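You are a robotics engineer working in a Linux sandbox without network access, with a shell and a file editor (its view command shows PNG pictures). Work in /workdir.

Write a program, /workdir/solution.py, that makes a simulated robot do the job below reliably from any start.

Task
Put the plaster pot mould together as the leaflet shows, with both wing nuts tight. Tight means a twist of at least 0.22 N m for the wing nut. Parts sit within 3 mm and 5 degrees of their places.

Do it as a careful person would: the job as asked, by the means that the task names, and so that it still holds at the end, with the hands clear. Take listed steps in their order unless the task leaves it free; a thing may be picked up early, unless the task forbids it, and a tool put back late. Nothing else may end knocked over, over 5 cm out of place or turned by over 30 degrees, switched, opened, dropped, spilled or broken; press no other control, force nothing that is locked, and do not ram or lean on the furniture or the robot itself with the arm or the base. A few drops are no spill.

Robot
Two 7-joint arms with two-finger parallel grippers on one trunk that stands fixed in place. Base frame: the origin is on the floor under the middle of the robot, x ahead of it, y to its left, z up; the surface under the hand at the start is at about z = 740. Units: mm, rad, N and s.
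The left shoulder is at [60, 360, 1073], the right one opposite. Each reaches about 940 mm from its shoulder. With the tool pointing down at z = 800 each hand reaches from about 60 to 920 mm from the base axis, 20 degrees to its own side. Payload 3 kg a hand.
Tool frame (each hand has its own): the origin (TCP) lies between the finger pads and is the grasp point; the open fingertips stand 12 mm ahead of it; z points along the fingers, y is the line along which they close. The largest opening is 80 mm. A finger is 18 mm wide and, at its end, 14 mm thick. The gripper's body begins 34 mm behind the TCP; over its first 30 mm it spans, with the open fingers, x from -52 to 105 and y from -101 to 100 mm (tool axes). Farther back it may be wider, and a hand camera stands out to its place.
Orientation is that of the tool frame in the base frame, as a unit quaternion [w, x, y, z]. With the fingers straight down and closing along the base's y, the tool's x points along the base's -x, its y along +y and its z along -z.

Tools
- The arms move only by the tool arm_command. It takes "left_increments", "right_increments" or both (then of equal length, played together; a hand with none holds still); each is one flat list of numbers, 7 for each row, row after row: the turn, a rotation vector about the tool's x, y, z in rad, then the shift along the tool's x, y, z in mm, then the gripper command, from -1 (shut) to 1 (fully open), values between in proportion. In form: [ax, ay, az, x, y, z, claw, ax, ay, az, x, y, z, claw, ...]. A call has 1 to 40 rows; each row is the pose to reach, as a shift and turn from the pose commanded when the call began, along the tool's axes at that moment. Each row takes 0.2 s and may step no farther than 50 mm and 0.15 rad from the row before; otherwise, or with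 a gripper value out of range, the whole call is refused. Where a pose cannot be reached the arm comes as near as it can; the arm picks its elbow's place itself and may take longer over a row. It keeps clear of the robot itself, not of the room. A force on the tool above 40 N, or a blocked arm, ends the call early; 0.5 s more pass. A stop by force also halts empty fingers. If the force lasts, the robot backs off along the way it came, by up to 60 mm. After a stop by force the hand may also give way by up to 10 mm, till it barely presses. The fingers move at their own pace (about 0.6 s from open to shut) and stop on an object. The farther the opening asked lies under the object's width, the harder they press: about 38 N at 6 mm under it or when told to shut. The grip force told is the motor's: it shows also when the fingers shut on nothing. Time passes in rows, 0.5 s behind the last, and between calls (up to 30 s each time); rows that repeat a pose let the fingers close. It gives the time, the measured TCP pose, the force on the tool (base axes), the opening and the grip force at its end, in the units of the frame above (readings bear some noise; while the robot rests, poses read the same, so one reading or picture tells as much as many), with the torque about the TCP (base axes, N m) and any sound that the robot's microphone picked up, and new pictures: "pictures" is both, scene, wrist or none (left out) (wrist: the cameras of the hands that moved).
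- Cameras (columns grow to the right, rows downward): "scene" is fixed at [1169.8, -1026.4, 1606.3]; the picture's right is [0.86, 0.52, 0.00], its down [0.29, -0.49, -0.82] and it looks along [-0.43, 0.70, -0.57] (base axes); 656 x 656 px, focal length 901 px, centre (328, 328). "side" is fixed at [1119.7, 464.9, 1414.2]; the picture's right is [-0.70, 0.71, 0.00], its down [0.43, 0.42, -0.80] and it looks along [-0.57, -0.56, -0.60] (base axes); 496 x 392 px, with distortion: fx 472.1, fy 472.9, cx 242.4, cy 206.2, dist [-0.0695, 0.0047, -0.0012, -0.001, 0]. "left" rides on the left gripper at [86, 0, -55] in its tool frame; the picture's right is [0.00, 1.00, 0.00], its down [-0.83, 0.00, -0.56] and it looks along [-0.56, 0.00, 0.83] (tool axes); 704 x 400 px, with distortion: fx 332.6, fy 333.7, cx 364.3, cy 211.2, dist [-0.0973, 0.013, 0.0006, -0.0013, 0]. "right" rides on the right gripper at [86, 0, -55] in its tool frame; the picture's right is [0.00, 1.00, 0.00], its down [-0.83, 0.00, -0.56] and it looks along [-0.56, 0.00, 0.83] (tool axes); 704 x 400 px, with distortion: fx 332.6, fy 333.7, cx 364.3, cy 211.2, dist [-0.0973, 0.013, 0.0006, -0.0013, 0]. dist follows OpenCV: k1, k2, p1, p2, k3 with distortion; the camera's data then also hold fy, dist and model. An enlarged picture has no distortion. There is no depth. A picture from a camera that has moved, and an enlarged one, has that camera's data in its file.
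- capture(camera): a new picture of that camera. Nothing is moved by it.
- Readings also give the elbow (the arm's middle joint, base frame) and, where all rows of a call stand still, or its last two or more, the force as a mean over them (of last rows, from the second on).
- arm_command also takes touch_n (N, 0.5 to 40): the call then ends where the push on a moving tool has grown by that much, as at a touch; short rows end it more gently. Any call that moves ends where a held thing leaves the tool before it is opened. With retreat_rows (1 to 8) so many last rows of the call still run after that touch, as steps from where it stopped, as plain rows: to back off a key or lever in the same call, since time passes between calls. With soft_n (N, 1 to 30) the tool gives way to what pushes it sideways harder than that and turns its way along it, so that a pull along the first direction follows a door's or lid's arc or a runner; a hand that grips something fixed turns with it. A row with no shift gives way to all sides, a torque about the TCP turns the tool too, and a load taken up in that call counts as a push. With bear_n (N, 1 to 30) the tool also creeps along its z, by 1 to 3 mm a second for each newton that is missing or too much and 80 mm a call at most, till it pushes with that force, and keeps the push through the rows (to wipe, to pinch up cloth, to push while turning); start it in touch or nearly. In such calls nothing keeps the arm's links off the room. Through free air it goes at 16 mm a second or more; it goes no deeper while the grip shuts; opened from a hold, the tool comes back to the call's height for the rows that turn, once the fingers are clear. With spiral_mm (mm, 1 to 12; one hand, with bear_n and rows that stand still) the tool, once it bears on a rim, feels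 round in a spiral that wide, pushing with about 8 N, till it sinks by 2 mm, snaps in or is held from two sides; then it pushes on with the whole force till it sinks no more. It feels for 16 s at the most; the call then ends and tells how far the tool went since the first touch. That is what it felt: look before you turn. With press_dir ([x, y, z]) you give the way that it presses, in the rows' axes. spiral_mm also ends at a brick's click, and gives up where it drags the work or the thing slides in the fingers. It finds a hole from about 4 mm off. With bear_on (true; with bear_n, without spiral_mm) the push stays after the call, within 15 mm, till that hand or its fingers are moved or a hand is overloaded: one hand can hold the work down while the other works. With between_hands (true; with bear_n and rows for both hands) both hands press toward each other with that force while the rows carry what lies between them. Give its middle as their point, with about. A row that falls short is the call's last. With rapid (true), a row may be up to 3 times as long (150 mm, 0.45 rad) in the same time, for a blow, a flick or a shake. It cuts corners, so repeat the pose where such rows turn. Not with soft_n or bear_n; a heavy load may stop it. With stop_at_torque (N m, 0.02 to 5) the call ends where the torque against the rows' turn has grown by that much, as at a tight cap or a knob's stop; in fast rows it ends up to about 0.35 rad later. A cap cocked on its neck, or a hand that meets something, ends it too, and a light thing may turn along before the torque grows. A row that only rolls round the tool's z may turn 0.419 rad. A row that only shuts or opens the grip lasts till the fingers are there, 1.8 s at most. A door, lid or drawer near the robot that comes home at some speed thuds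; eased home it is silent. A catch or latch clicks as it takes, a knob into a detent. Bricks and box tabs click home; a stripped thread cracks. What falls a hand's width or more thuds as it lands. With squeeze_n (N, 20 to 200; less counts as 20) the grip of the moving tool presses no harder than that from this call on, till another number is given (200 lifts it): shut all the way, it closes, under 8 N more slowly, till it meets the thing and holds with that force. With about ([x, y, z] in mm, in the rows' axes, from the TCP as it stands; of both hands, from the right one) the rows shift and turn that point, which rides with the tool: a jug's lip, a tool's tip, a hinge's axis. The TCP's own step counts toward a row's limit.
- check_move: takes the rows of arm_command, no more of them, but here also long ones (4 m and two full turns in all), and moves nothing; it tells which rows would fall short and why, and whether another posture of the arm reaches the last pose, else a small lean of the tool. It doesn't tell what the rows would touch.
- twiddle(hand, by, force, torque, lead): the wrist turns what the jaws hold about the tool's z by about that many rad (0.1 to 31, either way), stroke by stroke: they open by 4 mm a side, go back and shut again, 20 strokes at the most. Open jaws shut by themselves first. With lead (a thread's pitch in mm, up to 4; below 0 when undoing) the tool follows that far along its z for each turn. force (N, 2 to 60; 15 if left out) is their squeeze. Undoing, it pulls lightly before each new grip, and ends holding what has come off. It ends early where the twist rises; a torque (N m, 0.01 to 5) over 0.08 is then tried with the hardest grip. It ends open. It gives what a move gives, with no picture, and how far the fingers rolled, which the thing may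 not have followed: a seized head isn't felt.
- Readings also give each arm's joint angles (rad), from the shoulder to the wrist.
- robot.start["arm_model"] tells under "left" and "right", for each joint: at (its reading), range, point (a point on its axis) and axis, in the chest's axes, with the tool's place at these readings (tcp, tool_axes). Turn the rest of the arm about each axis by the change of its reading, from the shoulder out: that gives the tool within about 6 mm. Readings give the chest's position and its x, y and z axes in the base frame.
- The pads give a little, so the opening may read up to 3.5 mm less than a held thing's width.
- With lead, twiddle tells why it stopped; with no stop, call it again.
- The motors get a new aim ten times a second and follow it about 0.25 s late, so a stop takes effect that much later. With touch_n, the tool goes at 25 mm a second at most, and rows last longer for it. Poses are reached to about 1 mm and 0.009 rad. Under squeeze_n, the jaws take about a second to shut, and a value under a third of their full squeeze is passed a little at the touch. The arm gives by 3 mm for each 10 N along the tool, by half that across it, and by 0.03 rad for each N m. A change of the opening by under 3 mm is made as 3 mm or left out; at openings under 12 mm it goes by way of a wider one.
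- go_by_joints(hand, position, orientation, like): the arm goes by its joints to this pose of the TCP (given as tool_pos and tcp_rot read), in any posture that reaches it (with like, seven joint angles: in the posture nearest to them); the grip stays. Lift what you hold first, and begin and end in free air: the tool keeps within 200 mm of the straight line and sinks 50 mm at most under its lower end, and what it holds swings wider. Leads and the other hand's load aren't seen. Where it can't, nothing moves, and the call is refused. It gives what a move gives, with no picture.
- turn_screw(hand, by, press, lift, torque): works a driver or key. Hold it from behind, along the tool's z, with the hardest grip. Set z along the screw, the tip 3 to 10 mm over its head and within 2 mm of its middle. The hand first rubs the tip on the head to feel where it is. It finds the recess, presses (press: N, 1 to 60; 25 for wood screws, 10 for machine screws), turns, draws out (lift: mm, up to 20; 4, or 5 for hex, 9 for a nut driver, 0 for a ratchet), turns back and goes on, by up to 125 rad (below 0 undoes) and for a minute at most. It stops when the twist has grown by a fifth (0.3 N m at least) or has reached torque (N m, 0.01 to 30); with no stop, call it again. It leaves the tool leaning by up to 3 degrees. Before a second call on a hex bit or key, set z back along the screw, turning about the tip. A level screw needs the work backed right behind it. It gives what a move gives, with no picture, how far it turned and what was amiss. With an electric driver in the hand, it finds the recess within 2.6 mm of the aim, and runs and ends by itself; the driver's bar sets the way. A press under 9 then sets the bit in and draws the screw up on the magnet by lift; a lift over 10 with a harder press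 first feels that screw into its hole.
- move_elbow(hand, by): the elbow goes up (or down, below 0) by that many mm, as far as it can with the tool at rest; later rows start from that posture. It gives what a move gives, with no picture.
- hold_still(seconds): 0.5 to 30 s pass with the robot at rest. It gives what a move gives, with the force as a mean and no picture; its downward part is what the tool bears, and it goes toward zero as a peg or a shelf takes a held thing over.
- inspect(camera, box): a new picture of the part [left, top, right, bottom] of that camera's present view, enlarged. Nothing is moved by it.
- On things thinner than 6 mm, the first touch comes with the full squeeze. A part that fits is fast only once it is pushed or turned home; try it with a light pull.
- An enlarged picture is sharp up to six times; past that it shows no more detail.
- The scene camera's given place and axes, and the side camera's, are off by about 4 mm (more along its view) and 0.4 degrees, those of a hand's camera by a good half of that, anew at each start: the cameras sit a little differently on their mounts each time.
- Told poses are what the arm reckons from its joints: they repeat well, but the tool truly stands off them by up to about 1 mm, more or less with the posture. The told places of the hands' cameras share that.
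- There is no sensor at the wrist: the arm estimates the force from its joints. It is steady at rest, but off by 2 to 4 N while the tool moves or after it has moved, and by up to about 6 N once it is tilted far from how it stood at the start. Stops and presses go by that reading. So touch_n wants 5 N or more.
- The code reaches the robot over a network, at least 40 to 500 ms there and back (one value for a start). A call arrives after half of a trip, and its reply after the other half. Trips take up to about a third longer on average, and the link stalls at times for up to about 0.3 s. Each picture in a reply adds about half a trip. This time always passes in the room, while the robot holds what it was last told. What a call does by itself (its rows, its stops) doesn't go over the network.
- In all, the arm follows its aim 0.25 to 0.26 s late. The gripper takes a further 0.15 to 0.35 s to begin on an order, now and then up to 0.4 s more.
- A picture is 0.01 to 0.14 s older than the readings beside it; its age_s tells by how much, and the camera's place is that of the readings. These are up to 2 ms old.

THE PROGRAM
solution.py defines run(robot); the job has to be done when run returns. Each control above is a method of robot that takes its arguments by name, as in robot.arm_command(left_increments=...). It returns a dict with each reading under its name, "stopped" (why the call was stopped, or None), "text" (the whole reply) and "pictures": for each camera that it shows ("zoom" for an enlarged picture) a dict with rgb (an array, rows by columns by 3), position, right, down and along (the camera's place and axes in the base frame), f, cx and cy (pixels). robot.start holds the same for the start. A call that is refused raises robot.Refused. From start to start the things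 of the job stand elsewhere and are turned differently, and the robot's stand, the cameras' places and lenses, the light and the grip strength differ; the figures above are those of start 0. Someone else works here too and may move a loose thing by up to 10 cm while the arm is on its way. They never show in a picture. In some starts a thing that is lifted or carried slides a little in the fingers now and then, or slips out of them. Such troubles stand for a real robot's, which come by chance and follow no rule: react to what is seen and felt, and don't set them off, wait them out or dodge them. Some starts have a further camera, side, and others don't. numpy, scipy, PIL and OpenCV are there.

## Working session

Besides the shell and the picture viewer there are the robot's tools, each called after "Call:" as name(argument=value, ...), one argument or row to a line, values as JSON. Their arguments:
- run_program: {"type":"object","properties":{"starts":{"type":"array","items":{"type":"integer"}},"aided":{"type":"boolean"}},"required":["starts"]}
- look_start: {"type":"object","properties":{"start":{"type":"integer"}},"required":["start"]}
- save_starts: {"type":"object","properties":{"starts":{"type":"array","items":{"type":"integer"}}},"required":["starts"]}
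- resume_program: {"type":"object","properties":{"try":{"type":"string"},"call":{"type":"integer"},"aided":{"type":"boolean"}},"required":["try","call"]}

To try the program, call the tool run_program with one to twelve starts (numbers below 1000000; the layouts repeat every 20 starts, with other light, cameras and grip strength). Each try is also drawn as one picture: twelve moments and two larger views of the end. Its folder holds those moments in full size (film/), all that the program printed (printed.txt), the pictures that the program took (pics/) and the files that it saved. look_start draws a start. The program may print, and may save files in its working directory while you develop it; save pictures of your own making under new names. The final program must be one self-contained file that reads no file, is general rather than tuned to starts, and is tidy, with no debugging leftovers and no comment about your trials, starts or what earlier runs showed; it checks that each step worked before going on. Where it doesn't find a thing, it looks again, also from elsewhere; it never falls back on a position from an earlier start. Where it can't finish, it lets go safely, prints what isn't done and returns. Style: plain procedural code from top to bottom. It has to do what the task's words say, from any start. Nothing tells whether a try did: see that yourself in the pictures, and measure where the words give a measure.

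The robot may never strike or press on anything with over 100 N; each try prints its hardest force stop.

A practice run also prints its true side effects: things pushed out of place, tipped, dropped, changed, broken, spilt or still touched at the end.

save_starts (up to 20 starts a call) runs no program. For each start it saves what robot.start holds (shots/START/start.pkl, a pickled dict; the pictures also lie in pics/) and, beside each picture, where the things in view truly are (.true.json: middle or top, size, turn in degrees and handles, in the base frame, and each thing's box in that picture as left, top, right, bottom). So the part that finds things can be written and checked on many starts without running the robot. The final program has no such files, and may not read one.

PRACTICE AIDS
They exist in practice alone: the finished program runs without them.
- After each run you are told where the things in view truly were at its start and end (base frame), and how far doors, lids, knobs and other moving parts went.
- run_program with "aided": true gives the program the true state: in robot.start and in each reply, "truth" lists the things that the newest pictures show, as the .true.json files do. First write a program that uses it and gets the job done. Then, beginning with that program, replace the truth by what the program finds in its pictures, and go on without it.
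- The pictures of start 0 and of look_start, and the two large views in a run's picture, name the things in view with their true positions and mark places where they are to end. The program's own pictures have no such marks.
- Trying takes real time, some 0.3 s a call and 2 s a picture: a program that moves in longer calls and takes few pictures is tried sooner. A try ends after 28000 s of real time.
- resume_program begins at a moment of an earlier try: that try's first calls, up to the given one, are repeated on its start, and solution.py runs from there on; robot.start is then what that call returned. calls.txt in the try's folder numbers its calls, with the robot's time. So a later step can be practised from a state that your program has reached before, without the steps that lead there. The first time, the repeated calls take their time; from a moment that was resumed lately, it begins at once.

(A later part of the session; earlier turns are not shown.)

```bash
cd /workdir; cat src/20_vision.py src/30_robot.py
```

```text
# ---------------------------------------------------------------- fitting models to pictures


def make_view(picture, camera):
    """A picture without distortion, made ready for fitting; camera is its pose."""
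    smooth = cv2.GaussianBlur(picture["rgb"].astype(np.float32), (0, 0), 0.9)
    red, green, blue = cv2.split(np.log(smooth + 8))
    return {"rgb": picture["rgb"], "smooth": smooth, "tint": np.dstack([red - green, blue - green, green]),
            "camera": camera, "f": picture["f"], "middle": np.array([picture["cx"], picture["cy"]]) - 0.5,
            "size": np.array(smooth.shape[1::-1]), "blinds": []}


def pixels_of(view, points):
    local = carry(inverse(view["camera"]), points)
    return view["middle"] + view["f"] * local[..., :2] / np.maximum(local[..., 2:], 1.0)


def inside(view, pixels, margin=3):
    return ((pixels > margin) & (pixels < view["size"] - 1 - margin)).all(-1)


def point_under(view, pixels, height):
    """Where the rays through pixels meet a level plane."""
    flat = (np.asarray(pixels, float) - view["middle"]) / view["f"]
    rays = np.concatenate([flat, np.ones(flat.shape[:-1] + (1,))], -1) @ view["camera"][:3, :3].T
    eye = view["camera"][:3, 3]
    return eye + rays * (height - eye[2]) / np.minimum(rays[..., 2:], -1e-3)


def edges_in_view(model, pose, view, others=(), most=500):
    """The model's edge points that the view shows: points, pixels, normals in the picture, lengths in pixels."""
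    eye = view["camera"][:3, 3]
    local_eye = carry(inverse(pose), eye)
    facing = np.einsum("nij,nj->ni", model["normals"], local_eye - model["points"]) > 0
    chosen = np.flatnonzero(np.where(model["crease"], facing.any(1) | model["cut"], facing[:, 0] != facing[:, 1]))
    chosen = chosen[inside(view, pixels_of(view, carry(pose, model["points"][chosen])))]
    stride = max(1, len(chosen) // most)
    chosen = chosen[::stride]
    chosen = chosen[~hidden_by(model, model["points"][chosen], local_eye)]
    for other, other_pose in [*others, *view["blinds"]]:
        back = inverse(other_pose)
        chosen = chosen[~hidden_by(other, carry(back @ pose, model["points"][chosen]), carry(back, eye))]
    points = carry(pose, model["points"][chosen])
    pixels = pixels_of(view, points)
    along = (pixels_of(view, points + 0.1 * model["tangents"][chosen] @ pose[:3, :3].T) - pixels) * 10
    lengths = np.linalg.norm(along, axis=1) * model["lengths"][chosen] * stride
    return points, pixels, unit(along[:, ::-1] * [1, -1]), lengths


def edge_profiles(view, pixels, normals, reach):
    """The strength of edges that run along the model's, at whole pixels from -reach to reach across them."""
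    across = np.arange(-reach - 1, reach + 2)[None, :, None] * normals[:, None]
    along = normals[:, None, ::-1] * [1, -1]
    strips = []
    for step in (-2, 0, 2):
        grid = (pixels[:, None] + across + step * along).astype(np.float32)
        strips.append(cv2.remap(view["smooth"], grid, None, cv2.INTER_LINEAR, borderMode=cv2.BORDER_REPLICATE))
    mean = sum(strips) / 3
    rise = np.linalg.norm(mean[:, 2:] - mean[:, :-2], axis=2) / 2
    drift = np.linalg.norm(strips[2] - strips[0], axis=2)[:, 1:-1] / 4
    return rise, drift


def edge_peaks(view, pixels, normals, reach):
    """For each edge point the offsets of the picture's edges near it, and how credible each one is."""
    rise, drift = edge_profiles(view, pixels, normals, reach + 1)
    before, here, after = rise[:, :-2], rise[:, 1:-1], rise[:, 2:]
    peak = (here >= before) & (here > after)
    offsets = np.arange(-reach, reach + 1) + np.where(peak, (after - before) / (4 * here - 2 * before - 2 * after + 1e-6), 0)
    aligned = here ** 2 / (here ** 2 + 4 * drift[:, 1:-1] ** 2 + 1e-6)
    return offsets, peak * aligned * here ** 2 / (here ** 2 + 3.0 ** 2)


def fit(model, pose, views, reach, others=(), spread=(20, 20, 20, 0.5, 0.5, 0.5), prior=None):
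    """Moves a model till its edges lie on those of the views.

    reach is how many mm off the pose may be. spread tells how far the result may plausibly lie from
    the prior (the given pose if none), along and about the base axes. Gives the pose and its support.
    """
    prior = pose if prior is None else prior
    stiffness = np.diag(1 / np.square(spread))
    while True:
        centre = carry(pose, model["centre"])
        terms, widest = [], 0
        for view in views:
            points, pixels, normals, lengths = edges_in_view(model, pose, view, others)
            if len(points) < 4:
                continue
            local = carry(inverse(view["camera"]), points)
            scale = view["f"] / local[:, 2:]
            pull = np.column_stack([normals, -(normals * local[:, :2] / local[:, 2:]).sum(1)]) * scale
            pull = pull @ view["camera"][:3, :3].T
            width = float(np.clip(reach * np.median(scale), 3, 60))
            widest = max(widest, width)
            terms.append((np.hstack([pull, np.cross(points - centre, pull)]), np.minimum(lengths, 25) / 25, width,
                          *edge_peaks(view, pixels, normals, int(np.ceil(width)))))
        if not terms:
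            return pose, 0.0
        off = np.concatenate([centre - carry(prior, model["centre"]), rotation_of(pose @ inverse(prior))])
        step = np.zeros(6)
        for narrowing in (0.7, 0.6, 0.5, 0.4, 0.33):
            normal_matrix, right_side = stiffness.copy(), -stiffness @ off
            for jacobian, weights, width, offsets, credit in terms:
                sigma = width * narrowing
                likely = credit * np.exp(-0.5 * ((offsets - (jacobian @ step)[:, None]) / sigma) ** 2)
                best = np.arange(len(likely)), likely.argmax(1)
                weighted = jacobian.T * (weights * likely[best] / sigma ** 2)
                normal_matrix += weighted @ jacobian
                right_side += weighted @ offsets[best]
            step = np.linalg.solve(normal_matrix, right_side)
        pose = shift(step[:3]) @ turn_about(centre, step[3:]) @ pose
        if widest <= 3:
            return pose, support(model, pose, views, others)
        reach *= 0.55


def support(model, pose, views, others=()):
    """The share of the model's visible edges, 0 to 1, on which the views show an edge."""
    found = total = 0.0
    for view in views:
        _, pixels, normals, lengths = edges_in_view(model, pose, view, others)
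        if len(pixels):
            offsets, credit = edge_peaks(view, pixels, normals, 3)
            found += lengths @ (credit * np.exp(-0.5 * (offsets / 1.3) ** 2)).max(1)
            total += lengths.sum()
    return found / (total + 20)


# ---------------------------------------------------------------- the robot

HANDS = ("left", "right")
DOWN = np.diag([-1.0, 1, -1, 1])
cell = {}


class Setback(Exception):
    """A step didn't go as planned; it can be tried again after a fresh look."""


class Unfinished(Exception):
    """The job can't be finished."""


def call(control, **arguments):
    """Runs one of the robot's controls and keeps its readings."""
    reply = getattr(cell["robot"], control)(**arguments)
    cell["readings"].update(reply)
    return reply


def tool_pose(hand):
    w, x, y, z = cell["readings"][hand + "_tcp_rot"]
    pose = shift(cell["readings"][hand + "_tool_pos"])
    pose[:3, :3] = Rotation.from_quat([x, y, z, w]).as_matrix()
    return pose


def opening_of(hand):
    return cell["readings"][hand + "_finger_gap"]


def force_on(hand):
    return np.array(cell["readings"][hand + "_wrist_force"])


def aim_of(hand):
    """The pose that the arm is trying to hold; the tool comes to rest a few tenths of a millimetre off it."""
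    return cell["aim"][hand]


def update_aim(hand, poses, stopped):
    """After a move through these poses, weighs where the tool was sent against where it is."""
    here, goal = tool_pose(hand), poses[-1]
    far, off = (np.linalg.norm(pose[:3, 3] - goal[:3, 3]) for pose in (aim_of(hand), here))
    steady = not stopped and far < 60 and (off < 1.5 or angle_between(aim_of(hand), goal) > 0.5)
    cell["aim"][hand] = between(goal, here, 0.35) if steady else here


def rows_through(hand, poses, openings):
    """The rows that lead from where the tool is through these poses."""
    steps = [inverse(aim_of(hand)) @ pose for pose in poses]
    return [float(n) for step, opening in zip(steps, openings)
            for n in (*rotation_of(step), *step[:3, 3], np.clip(opening / 40 - 1, -1, 1))]


def follow_load(hand):
    """Lets the part that a hand holds go where the hand is, as long as the fingers still feel it."""
    load = cell["load"]
    load["pose"] = tool_pose(hand) @ cell["grasp"]
    if opening_of(hand) < cell["move"]["width"] - 6:
        cell["load"] = None
        load["pose"] = standing(load["kind"], 0 * X, [*middle_of(load)[:2], TABLE], 0)
        raise Setback(f"the {load['kind']} slipped out of the fingers")


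def play(hand, poses, openings=None, **options):
    """Takes the tool through the poses, one to a row, with an opening for each or the grip left as it is.

    Gives the reason for a stop, if there was one.
    """
    openings = [cell["opening"][hand]] * len(poses) if openings is None else openings
    cell["opening"][hand] = openings[-1]
    for first in range(0, len(poses), 40):
        rows = rows_through(hand, poses[first:first + 40], openings[first:first + 40])
        stopped = call("arm_command", **{hand + "_increments": rows}, **options)["stopped"]
        update_aim(hand, poses[first:first + 40], stopped)
        if cell["load"]:
            follow_load(hand)
        if stopped:
            return stopped
    return None


def straight(start, goal, step=30.0, turn_step=0.12):
    """Poses on the straight way from start to goal, no farther apart than the steps."""
    change = inverse(start) @ goal
    count = int(np.ceil(max(np.linalg.norm(change[:3, 3]) / step, np.linalg.norm(rotation_of(change)) / turn_step, 1e-3)))
    return [between(start, goal, (i + 1) / count) for i in range(count)]


def glide(hand, goal, step=30.0, rest=1, **options):
    return play(hand, straight(aim_of(hand), goal, step) + [goal] * rest, **options)


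def rolled(start, angle, step=0.4):
    """Poses that turn the tool about its own z."""
    count = int(np.ceil(abs(angle) / step + 1e-6))
    return [start @ turn(Z * angle * (i + 1) / count) for i in range(count)]


def settle_at(hand, goal):
    """Goes to a pose close by and takes out what the arm is left off it."""
    for _ in range(3):
        if glide(hand, goal, step=12):
            raise Setback("the hand met something on its way")
        off = goal[:3, 3] - tool_pose(hand)[:3, 3]
        if np.linalg.norm(off * [1, 1, 0.3]) < 0.55 and angle_between(tool_pose(hand), goal) < 0.008:
            break


def press_to(hand, goal, force=7.0, step=3.0):
    """Moves gently till the goal or a touch. Gives how far short of the goal the tool is."""
    for _ in range(5):
        before = tool_pose(hand)
        stopped = glide(hand, goal, step, touch_n=force)
        if not stopped or np.linalg.norm(tool_pose(hand)[:3, 3] - before[:3, 3]) < 1.0:
            break
    return np.linalg.norm(tool_pose(hand)[:3, 3] - goal[:3, 3])


def set_opening(hand, opening):
    play(hand, [aim_of(hand)] * 2, [opening] * 2)


def take_view(hand, points, margin=4.0):
    """An enlarged picture from the hand's camera that shows these points; None if they are out of its sight."""
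    lens = cell["robot"].start["pictures"][hand]
    height, width = lens["rgb"].shape[:2]
    tool = tool_pose(hand)
    camera = tool @ cell["mount"][hand]
    local = carry(inverse(camera), points)
    local = local[local[:, 2] > 15]
    if not len(local):
        return None
    flat = np.clip(local[:, :2] / local[:, 2:], -1.3, 1.3)
    k1, k2 = lens.get("dist", (0, 0))[:2]
    square = (flat ** 2).sum(1, keepdims=True)
    pixels = [lens["cx"], lens["cy"]] + lens["f"] * flat * (1 + k1 * square + k2 * square ** 2)
    border = margin * lens["f"] / np.median(local[:, 2])
    low, high = np.maximum(pixels.min(0) - border, 0), np.minimum(pixels.max(0) + border, [width, height])
    if (high - low < 8).any():
        return None
    half = np.array([width, height]) / 2 * max(1 / 6, *((high - low) / [width, height]))
    middle = np.clip((low + high) / 2, half, [width, height] - half)
    reply = call("inspect", camera=hand, box=[float(n) for n in (*(middle - half), *(middle + half))])
    view = make_view(reply["pictures"]["zoom"], camera)
    view.update(hand=hand, blinds=fingers_at(tool, opening_of(hand)))
    return view


def told_mount(hand):
    """The camera's pose in the tool frame as the robot tells it at the start."""
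    lens = cell["robot"].start["pictures"][hand]
    camera = shift(lens["position"])
    camera[:3, :3] = Rotation.from_matrix(np.column_stack([lens["right"], lens["down"], lens["along"]])).as_matrix()
    return inverse(tool_pose(hand)) @ camera


def calibrate_camera(hand):
    """Finds how the camera really sits on the hand from where it sees the open fingers. Tells whether it could."""
    tool = tool_pose(hand)
    views = [take_view(hand, carry(tool, box((-9, 9), (k * 40, k * 55), (-5, 12))), margin=6) for k in BOTH]
    for view in views:
        view["camera"], view["blinds"] = cell["mount"][hand], []
    edges = make_wire([[(x, k * (opening_of(hand) / 2 + y), z) for x, y, z in line] for k in BOTH for line in FINGER_EDGES])
    fits = [fit(edges, shift(offset), views, 2.0, spread=(3, 3, 3, 0.003, 0.003, 0.003), prior=np.eye(4))
            for offset in box(*[range(-6, 7, 2)] * 3)]
    seen, quality = max(fits, key=lambda result: result[1])
    if quality > 0.65:
        cell["mount"][hand] = inverse(seen) @ cell["mount"][hand]
    note("calibrate", q=quality, off=seen[:3, 3])
    return quality > 0.65
```

```bash
cd /workdir && cat src/35_map.py src/37_search.py
```

```text
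# ---------------------------------------------------------------- the map of heights

TABLE = 740.0
MAP_CORNER, MAP_SIZE = np.array([150, -900]), np.array([1000, 1800])
MARGINS = (1, 2, 4, 7, 12)


def tops_of(thing):
    """The map's cells, a millimetre each, that a thing covers, and the height of its top in each."""
    if thing.get("mapped") is not thing["pose"]:
        model, back = MODELS[thing["kind"]], inverse(thing["pose"])
        corners = carry(thing["pose"], model["corners"])[:, :2] - MAP_CORNER
        low, high = (np.clip(ends, 0, MAP_SIZE).astype(int) for ends in (corners.min(0), corners.max(0) + 2))
        cells = np.mgrid[low[0]:high[0], low[1]:high[1]].reshape(2, -1).T
        above = carry(back, np.column_stack([cells + MAP_CORNER, np.full(len(cells), 1100.0)]))
        enter, leave = spans_of(model, above, -back[:3, 2])
        depth = np.where(leave > enter, enter, 1e3)[:, :model["solids"]].min(1)
        for cut in range(enter.shape[1] - 1, model["solids"] - 1, -1):
            depth = np.where((enter[:, cut] < depth + 0.1) & (leave[:, cut] > depth), leave[:, cut], depth)
        depth[depth > np.where(leave > enter, leave, 0)[:, :model["solids"]].max(1) - 0.1] = 1e3
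        thing.update(mapped=thing["pose"], cells=tuple(cells.T), tops=1100.0 - depth)
    return thing["cells"], thing["tops"]


def heights_of(things):
    """The height in each cell of the table with these things and the clutter on it."""
    heights = cell["clutter"].copy()
    for thing in things:
        cells, tops = tops_of(thing)
        heights[cells] = np.maximum(heights[cells], tops)
    return heights


def height_maps(without=None):
    """For each margin the height of the highest thing within that margin of each cell."""
    heights = heights_of([thing for thing in cell["things"] if thing is not without])
    maps = {0: heights}
    for margin in range(1, MARGINS[-1] + 1):
        heights = cv2.dilate(heights, cv2.getStructuringElement((cv2.MORPH_RECT, cv2.MORPH_CROSS)[margin % 2], (3, 3)))
        if margin in MARGINS:
            maps[margin] = heights
    return maps


def cells_under(points):
    return tuple((points[..., k] - np.float32(MAP_CORNER[k] - 0.5)).astype(np.int32).clip(0, MAP_SIZE[k] - 1) for k in range(2))


def gaps_under(points, maps, margins):
    """For each margin and each set of points: how high the set is above the map at the least."""
    rows, columns = cells_under(points)
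    index = rows * int(MAP_SIZE[1]) + columns
    return np.array([(points[..., 2] - maps[margin].ravel()[index]).min(-1) for margin in margins])


def spread_over(poses, points):
    """The points as each of many poses carries them."""
    poses = poses.astype(np.float32)
    return points.astype(np.float32) @ poses[:, :3, :3].transpose(0, 2, 1) + poses[:, None, :3, 3]


def finger_points(tools, openings):
    one = FINGER["skin"]
    apart = (tools[:, :3, 1] * np.reshape(openings, (-1, 1)) / 2).astype(np.float32)[:, None]
    return np.hstack([spread_over(tools, one) + apart, spread_over(tools, one * [-1, -1, 1]) - apart])


# ---------------------------------------------------------------- what the arms can do

SHOULDERS = {"left": np.array([60.0, 360, 1073]), "right": np.array([60.0, -360, 1073])}
HANDED = {"left": 1, "right": -1}
UPPER_ARM, FOREARM, CRANK, ROLL_MIDDLE = 327.0, 393.0, 0.21, -0.785
ARM_RING = lathe([(62, 0), (44, -44), (1, -62)], sides=8)


def across(vectors, axes):
    """The directions of vectors once their share along the axes is taken out."""
    return unit(vectors - axes * (vectors * axes).sum(-1, keepdims=True))


def postures_for(hand, tools):
    """About how the arm stands at each tool pose with its elbow up.

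    Gives where the wrist and the elbow are, how far the arm is stretched, how far the tool is bent in from the forearm,
    how far the last joint is from the middle of its range, and how much a sideways lean of the tool adds to that.
    """
    along = tools[:, :3, 2]
    behind = tools[:, :3, 3] - 207 * along
    outward = unit((behind - SHOULDERS[hand]) * [1, 1, 0])
    wrists = behind - 88 * across(outward, along)
    stretch = np.linalg.norm(SHOULDERS[hand] - wrists, axis=1)
    toward = unit(SHOULDERS[hand] - wrists)
    rise = np.arccos(np.clip((stretch ** 2 + FOREARM ** 2 - UPPER_ARM ** 2) / (2 * stretch * FOREARM), -1, 1))
    elbows = wrists + FOREARM * (toward * np.cos(rise)[:, None] + across(Z, toward) * np.sin(rise)[:, None])
    bend = np.arccos(toward[:, 2]) - rise - CRANK - np.arctan2((along * outward).sum(1), -along[:, 2])
    yaws = yaw_of(tools @ DOWN) - np.arctan2(outward[:, 1], outward[:, 0])
    return {"wrist": wrists, "elbow": elbows, "stretch": stretch, "bend": bend,
            "roll": wrapped(HANDED[hand] * yaws - ROLL_MIDDLE),
            "twist": 0.8 * HANDED[hand] * np.arctan2(np.cross(outward, along)[:, 2], bend.clip(0) + 0.1)}


def arm_points(hand, tools):
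    """Points on the underside of the wrist and the forearm."""
    arm = postures_for(hand, tools)
    middles = np.linspace(arm["wrist"], arm["elbow"], 12, axis=1)
    return (middles[:, :, None] + ARM_RING).reshape(len(tools), -1, 3).astype(np.float32)


def rolls_for(hand, tools):
    return postures_for(hand, np.array(tools))["roll"]


def effort_of(hand, tools):
    """How awkward each tool pose is for the arm; infinite where it is out of reach."""
    effort, steep = np.full(len(tools), np.inf), tools[:, 2, 2] < -np.cos(1.2)
    arm, lean = postures_for(hand, tools[steep]), np.arccos(np.minimum(-tools[steep, 2, 2], 1))
    stretch, bend, roll = arm["stretch"], arm["bend"], np.abs(arm["roll"] + arm["twist"])
    strains = [lean / 0.6, (lean - 0.85) / 0.15, (stretch - 640) / 40, (roll - 1.5) / 0.7, -bend / 0.15, arm["twist"] ** 2]
    possible = (stretch < 708) & (stretch > 280) & (roll < 2.6) & (np.abs(arm["roll"]) < 2.6) & (bend > -0.35)
    effort[steep] = np.where(possible, stretch / 700 + np.square(np.clip(strains, 0, None)).sum(0), np.inf)
    return effort


def crowding_of(hand, tools, widths, maps, slack=4.5):
    """How near the hand comes to other things at each tool pose and above it; infinite where it would touch."""
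    crowding = np.zeros(len(tools))
    for first in range(0, len(tools), 200):
        some = slice(first, first + 200)
        fingers = np.hstack([finger_points(tools[some], widths[some] + 2 * gap) for gap in (0.5, slack)])
        body = np.hstack([spread_over(tools[some], HAND["skin"]), arm_points(hand, tools[some])])
        tight = np.vstack([gaps_under(fingers, maps, (1, 2, 4)) < np.array([[0.8], [1.2], [1.6]]),
                           gaps_under(body, maps, (4, 7, 12)) < np.array([[4], [7], [12]])])
        crowding[some] = np.where(tight[0] | tight[3], np.inf, np.array([0, 2.0, 1.0, 0, 2.0, 1.0]) @ tight)
    return crowding


def sweep(hand, start, goal, step=35.0, turn_step=0.13):
    """Poses from start to goal in a straight line, turning the way round that the wrist allows."""
    ends = np.array([start, goal])
    reach = ends[:, :2, 3] - SHOULDERS[hand][:2]
    roughly = np.arctan2(reach[:, 1], reach[:, 0]) + HANDED[hand] * (rolls_for(hand, ends) + ROLL_MIDDLE)
    yaws = roughly + wrapped(yaw_of(ends @ DOWN) - roughly)
    tilts = np.array([turn_onto(-Z, end[:3, 2]) for end in ends])
    turning = abs(yaws[1] - yaws[0]) + np.linalg.norm(tilts[1] - tilts[0])
    count = int(np.ceil(max(np.linalg.norm(goal[:3, 3] - start[:3, 3]) / step, turning / turn_step, 1)))
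    shares = [np.array([1 - share, share]) for share in np.linspace(0, 1, count + 1)]
    return np.array([shift(both @ ends[:, :3, 3]) @ turn(both @ tilts) @ turn(Z * (both @ yaws)) @ DOWN for both in shares])


def lifts_for(hand, tools, opening, load, maps):
    """How far each tool pose must be raised for the hand and its load to pass well over everything."""
    points = [spread_over(tools, HAND["skin"]), arm_points(hand, tools), finger_points(tools, opening)]
    if load is not None:
        points.append(spread_over(tools, load))
    return (cell["headroom"] - gaps_under(np.hstack(points), maps, (12,))[0]).clip(0)


def route(hand, start, goal, opening, load, maps):
    """Poses that go straight up from start, and poses that go on over everything and straight down to goal."""
    ends = np.array([start, goal])
    ends[:, 2, 3] += lifts_for(hand, ends, opening, load, maps)
    way = sweep(hand, *ends)
    fine = np.array([between(a, b, share) for a, b in zip(way, way[1:]) for share in (0, 0.33, 0.67)])
    lifts = lifts_for(hand, fine, opening, load, maps)
    way[:, 2, 3] = np.maximum(way[:, 2, 3], (fine[:, 2, 3] + lifts)[lifts > 0].max(initial=0))
    return straight(start, way[0]), [*way[1:], *straight(way[-1], goal), goal]


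def within_reach(hand, tools):
    """Asks the robot whether the hand can come down to each of these poses in turn."""
    make_way(hand)
    way = [aim_of(hand)]
    for tool in tools:
        over = shift(Z * 100) @ tool
        way += [*sweep(hand, way[-1], over, 200, 0.7)[1:], tool, over]
    try:
        reply = cell["robot"].check_move(**{hand + "_increments": rows_through(hand, way[1:-1], [80] * len(way))})
    except cell["robot"].Refused:
        return False
    return hand + " hand would fall short" not in reply


# ---------------------------------------------------------------- searching the pictures

# Each kind's colour against the table's, as logarithms of red/green, blue/green and green, and how much it varies.
PLASTER, BOARD = ((0.19, -0.19, 0.45), (0.08, 0.08, 0.25)), ((0.32, -0.41, 0.22), (0.06, 0.07, 0.22))
TINTS = {"table": ((0, 0, 0), (0.09, 0.09, 0.6)), "floor": ((0.3, -0.3, -1.1), (0.2, 0.2, 0.4)),
         "leaflet": ((0.2, -0.2, 0.2), (0.08, 0.08, 0.5)),
         "block board": BOARD, "rail board": BOARD, "base": ((0.42, -0.4, -0.2), (0.06, 0.08, 0.2)),
         "plate": ((-0.33, -0.48, 0.1), (0.14, 0.12, 0.4)), "foot": PLASTER, "side": PLASTER,
         "pin": ((0.35, -0.8, 0.05), (0.15, 0.18, 0.6)), "nut": ((0.14, -0.14, -0.2), (0.12, 0.13, 0.5))}
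CONTRARY = {"leaflet": {"table": 2, "floor": 2}, "block board": {"base": 1}, "rail board": {"base": 1, "plate": 1}}

# The turns from upright in which each kind can come to rest, the likeliest first.
QUARTER = np.pi / 2
RESTS = {"foot": [0 * X, X * QUARTER, Y * QUARTER], "pin": [0 * X, Y * QUARTER, Y * np.pi],
         "side": [0 * X, X * QUARTER, -X * QUARTER, Y * QUARTER, -Y * QUARTER],
         "nut": [0 * X, X * 1.69, X * 2.11, Y * 0.87, X * np.pi]}

# Further turns in which a nut is found: lying with one wing tip down, or leaning on an edge.
SLUMPS = {"nut": [rotation_of(turn(X * 1.69) @ turn(Z * k * 0.24)) for k in BOTH]
                 + [turn(Z * heading)[:3, 0] * 0.55 for heading in (0, 0.8, -0.8)]}


def table_tint(views):
    """The table's colour as one camera sees it."""
    tints = np.vstack([view["tint"][::8, ::8].reshape(-1, 3) for view in views])
    blueness = tints[:, 1] - tints[:, 0]
    return np.median(tints[blueness > np.percentile(blueness, 35)], axis=0)


def resemblance(view, kind):
    """For each pixel how like a kind's its colour is, from 0 to 1."""
    mean, spread = np.array(TINTS[kind], np.float32)
    alike = np.exp(-0.5 * np.square((view["tint"] - cell["tint"][view["hand"]] - mean) / spread).sum(2))
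    return np.maximum(alike, (view["smooth"].min(2) > 235) & (TINTS[kind] is PLASTER))


def covered(view, things, border=0):
    """The pixels at which these things are to be seen."""
    mask = np.zeros(view["size"][::-1], np.uint8)
    for thing in things:
        for solid in MODELS[thing["kind"]]["pieces"]:
            corners = pixels_of(view, carry(thing["pose"], solid)).clip(-3e4, 3e4).astype(np.int32)
            cv2.fillConvexPoly(mask, cv2.convexHull(corners), 1)
    return cv2.dilate(mask, np.ones((2 * border + 1,) * 2, np.uint8)) > 0


def traits_of(view, kind, blur, known):
    """For each pixel: the direction of the edges near it as a doubled angle, how well its colour suits the kind, and 1."""
    across, down = (cv2.Sobel(view["smooth"], cv2.CV_32F, *order, scale=1 / 8) for order in ((1, 0), (0, 1)))
    xx, yy, xy = (across ** 2).sum(2), (down ** 2).sum(2), (across * down).sum(2)
    colour = resemblance(view, kind)
    if kind == "nut":
        colour *= 2 * cv2.GaussianBlur((xx + yy) / (xx + yy + 100), (0, 0), 2)
    for other, weight in CONTRARY.get(kind, {}).items():
        colour -= weight * resemblance(view, other)
    traits = np.dstack([(xx - yy) / (xx + yy + 50), 2 * xy / (xx + yy + 50), colour.clip(-2, 1)]).astype(np.float32)
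    traits[covered(view, known, 2)] = 0, 0, -2 * (kind == "leaflet")
    sigma = blur * view["f"] / (view["camera"][2, 3] - TABLE)
    traits = cv2.GaussianBlur(traits, (0, 0), sigma) * [0.6 * sigma + 0.5, 0.6 * sigma + 0.5, 1]
    return np.dstack([traits, np.ones(colour.shape)]).astype(np.float32)


def sample(view, image, points):
    """The image's values where rows of points show, zero where they don't, and their pixels."""
    lens = np.column_stack([np.eye(3, 2) * view["f"], [*view["middle"], 1]])
    pixels = cv2.perspectiveTransform(np.ascontiguousarray(points, np.float32), lens @ inverse(view["camera"])[:3])
    return cv2.remap(image, pixels, None, cv2.INTER_NEAREST), pixels


def template_of(kind, rest):
    """Points on a resting thing: on the edges it shows from above, just ahead along them, in its colour, not in its colour."""
    pose = standing(kind, rest, [600, 0, TABLE], 0)
    above = {"camera": shift([600, 0, 3000]) @ DOWN, "f": 2260, "middle": np.full(2, 500), "size": np.full(2, 1000), "blinds": []}
    points, _, normals, lengths = edges_in_view(MODELS[kind], pose, above, most=2000)
    chosen = np.searchsorted(np.cumsum(lengths), (np.arange(64) + 0.5) * lengths.sum() / 64)
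    groups = [points[chosen], points[chosen] + np.column_stack([normals[chosen, ::-1], np.zeros(64)])]
    heights = np.full(MAP_SIZE, TABLE)
    cells, tops = tops_of({"kind": kind, "pose": pose})
    heights[cells] = np.maximum(tops, TABLE)
    apart = cv2.distanceTransform((heights == TABLE).astype(np.uint8), cv2.DIST_L2, 3)
    raised = (heights > TABLE + BOARD_TOP + 1) & ("board" in kind)
    for region in ((apart == 0) & ~raised, raised | ((apart > 7) & (apart < 9))):
        spots = np.column_stack([np.argwhere(region) + MAP_CORNER, heights[region]])
        groups.append(spots[np.random.default_rng(0).choice(len(spots), 32)])
    return carry(inverse(pose), np.vstack(groups))


def agreement(poses, template, views, traits):
    """How well the views bear out each pose of a template."""
    points = spread_over(poses, template)
    flat = np.ptp(points[0, :, 2]) < 29
    sums = np.zeros((len(poses), 128, 2), np.float32)
    for view, image in zip(views, traits):
        near = np.flatnonzero(sample(view, image, points[:, :64:8])[0][..., 3].any(1))
        if len(near):
            values, pixels = sample(view, image, points[near])
            x, y = (pixels[:, 64:128, k] - pixels[:, :64, k] for k in range(2))
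            along = (values[:, :64, 0] * (y * y - x * x) - values[:, :64, 1] * 2 * x * y) / (x * x + y * y + 1e-6)
            values[:, 64:128, 2], values[:, 64:128, 3] = along.clip(-0.2, 1), values[:, :64, 3]
            sums[near] += values[:, 64:, 2:]
    return sum(weight * part[..., 0].mean(1) / (part[..., 1].mean(1) + 0.4)
               for weight, part in zip((1, 0.7, -0.7 * flat), np.split(sums, (64, 96), axis=1)))


def likely_spots(kind, views, traits, ground, around, within, step):
    """The spots on the table, a step apart, at which the colours speak most for a thing of the kind."""
    radius = MODELS[kind]["radius"]
    spots = np.stack(np.meshgrid(*(np.arange(-far, far, step) + middle for middle, far in zip(around, within))), -1)
    levels = ground[cells_under(spots)]
    points = np.dstack([spots, levels + min(MODELS[kind]["centre"][2], 15)]).astype(np.float32)
    sums = sum(sample(view, image, points)[0] for view, image in zip(views, traits))
    free = (levels < TABLE + 120) & (cell["clutter"][cells_under(spots)] == TABLE)
    suits, edged = (ndimage.gaussian_filter(free * image / (sums[..., 3] + 0.3), 0.33 * radius / step)
                    for image in (sums[..., 2].clip(0), np.hypot(sums[..., 0], sums[..., 1])))
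    if kind in PLACES:
        suits *= (0.1 + edged) * suits / (ndimage.maximum_filter(suits, int(2 * radius / step)) + 1e-6)
    return spots.reshape(-1, 2)[np.argsort(-suits, axis=None)[:900]]


def search(kind, views, known, around=(660, 0), within=(380, 620), tries=8):
    """Poses in which the views show a thing of a kind, apart from the known things; the most credible first."""
    model, loose = MODELS[kind], kind in PLACES
    step = 2.2 + model["radius"] / 22
    ground = heights_of([thing for thing in known if thing["kind"] not in PLACES or "place" in thing])
    hiding = [thing for thing in known if not loose or thing["kind"] in (*PLACES, "leaflet")]
    if kind == "leaflet":
        views = [dict(view, smooth=np.dstack([60 * resemblance(view, "table")] * 3)) for view in views]
    traits = [traits_of(view, kind, 0.45 * step, hiding) for view in views]
    spots = likely_spots(kind, views, traits, ground, around, within, step)
    under = model["skin"][::len(model["skin"]) // 80]
    count = int(2.5 * model["radius"] / step) * 2
    poses, scores, templates = [], [], []
    for rank, rest in enumerate(RESTS.get(kind, [0 * X]) + SLUMPS.get(kind, [])):
        template, doubt = template_of(kind, rest), 0.04 * rank if rank < 5 else 0.08
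        for yaw in np.arange(count) * 2 * np.pi / count:
            batch = np.tile(standing(kind, rest, np.zeros(3), yaw), (len(spots), 1, 1))
            batch[:, :2, 3] += spots
            points = spread_over(batch, under)
            beneath = ground[cells_under(0.8 * points + 0.2 * points.mean(1, keepdims=True))]
            batch[:, 2, 3] += (beneath - points[..., 2]).max(1).clip(TABLE) if loose else TABLE
            poses.append(batch)
            scores.append(agreement(batch, template, views, traits) - doubt)
            templates += [(template, doubt)] * len(spots)
    poses, scores, found = np.vstack(poses), np.concatenate(scores), []
    middles = spread_over(poses, model["centre"][None])[:, 0]
    if kind == "leaflet":
        turned_away = (poses[:, :2, 1] * (middles[:, :2] - around)).sum(1) < 0
        scores[turned_away] = -1
    for _ in range(tries):
        best = scores.argmax()
        thing = {"kind": kind, "pose": poses[best]}
        showing = [view for view in views if inside(view, pixels_of(view, outline_of(thing))).any()]
        template, doubt = templates[best]
        pose, quality = fit(model, poses[best], showing, step, neighbours_of(thing, known), LOOSE if loose else STANDING)
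        if not loose:
            slid = np.array([pose @ shift([x, y, 0]) for x in range(-80, 81, 8) for y in range(-80, 81, 8)])
            pose, quality = fit(model, slid[agreement(slid, template, views, traits).argmax()], showing, 8,
                                neighbours_of(thing, known), STANDING)
        found.append((quality + agreement(pose[None], template, views, traits)[0] - doubt, pose))
        near = np.linalg.norm(middles - middles[best], axis=1) < 0.5 * model["radius"] + 5
        twins = np.array(spins_of(poses[best], SPINS[kind]))[:, :3, :3]
        scores[near] -= 0.04
        scores[np.flatnonzero(near)[np.einsum("nij,kij->nk", poses[near, :3, :3], twins).max(1) > 2.5]] = -1
    return sorted(found, key=lambda result: -result[0])


def map_clutter(views):
    """Marks where the views show neither the table nor a known thing as a heap to keep clear of."""
    spots = np.moveaxis(np.mgrid[:MAP_SIZE[0]:2, :MAP_SIZE[1]:2], 0, 2) + MAP_CORNER
    points = np.dstack([spots, np.full(spots.shape[:2], TABLE)]).astype(np.float32)
    warmth = np.full(spots.shape[:2], np.nan)
    for view in views:
        tint = view["tint"] - cell["tint"][view["hand"]]
        values = sample(view, np.float32(tint[..., 0] - tint[..., 1]) * ~covered(view, cell["things"], 6), points)[0]
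        warmth = np.fmin(warmth, np.where(values == 0, np.nan, values))
    labels, count = ndimage.label(ndimage.binary_opening(warmth > 0.25, np.ones((11, 11))))
    heaps = np.isin(labels, 1 + np.flatnonzero(ndimage.mean(np.nan_to_num(warmth), labels, np.arange(count) + 1) > 0.42))
    depth = ndimage.distance_transform_edt(np.kron(ndimage.binary_fill_holes(heaps), np.ones((2, 2))))
    cell["clutter"] = (TABLE + np.minimum(12 + depth, 60) * (depth > 0)).astype(np.float32)
```

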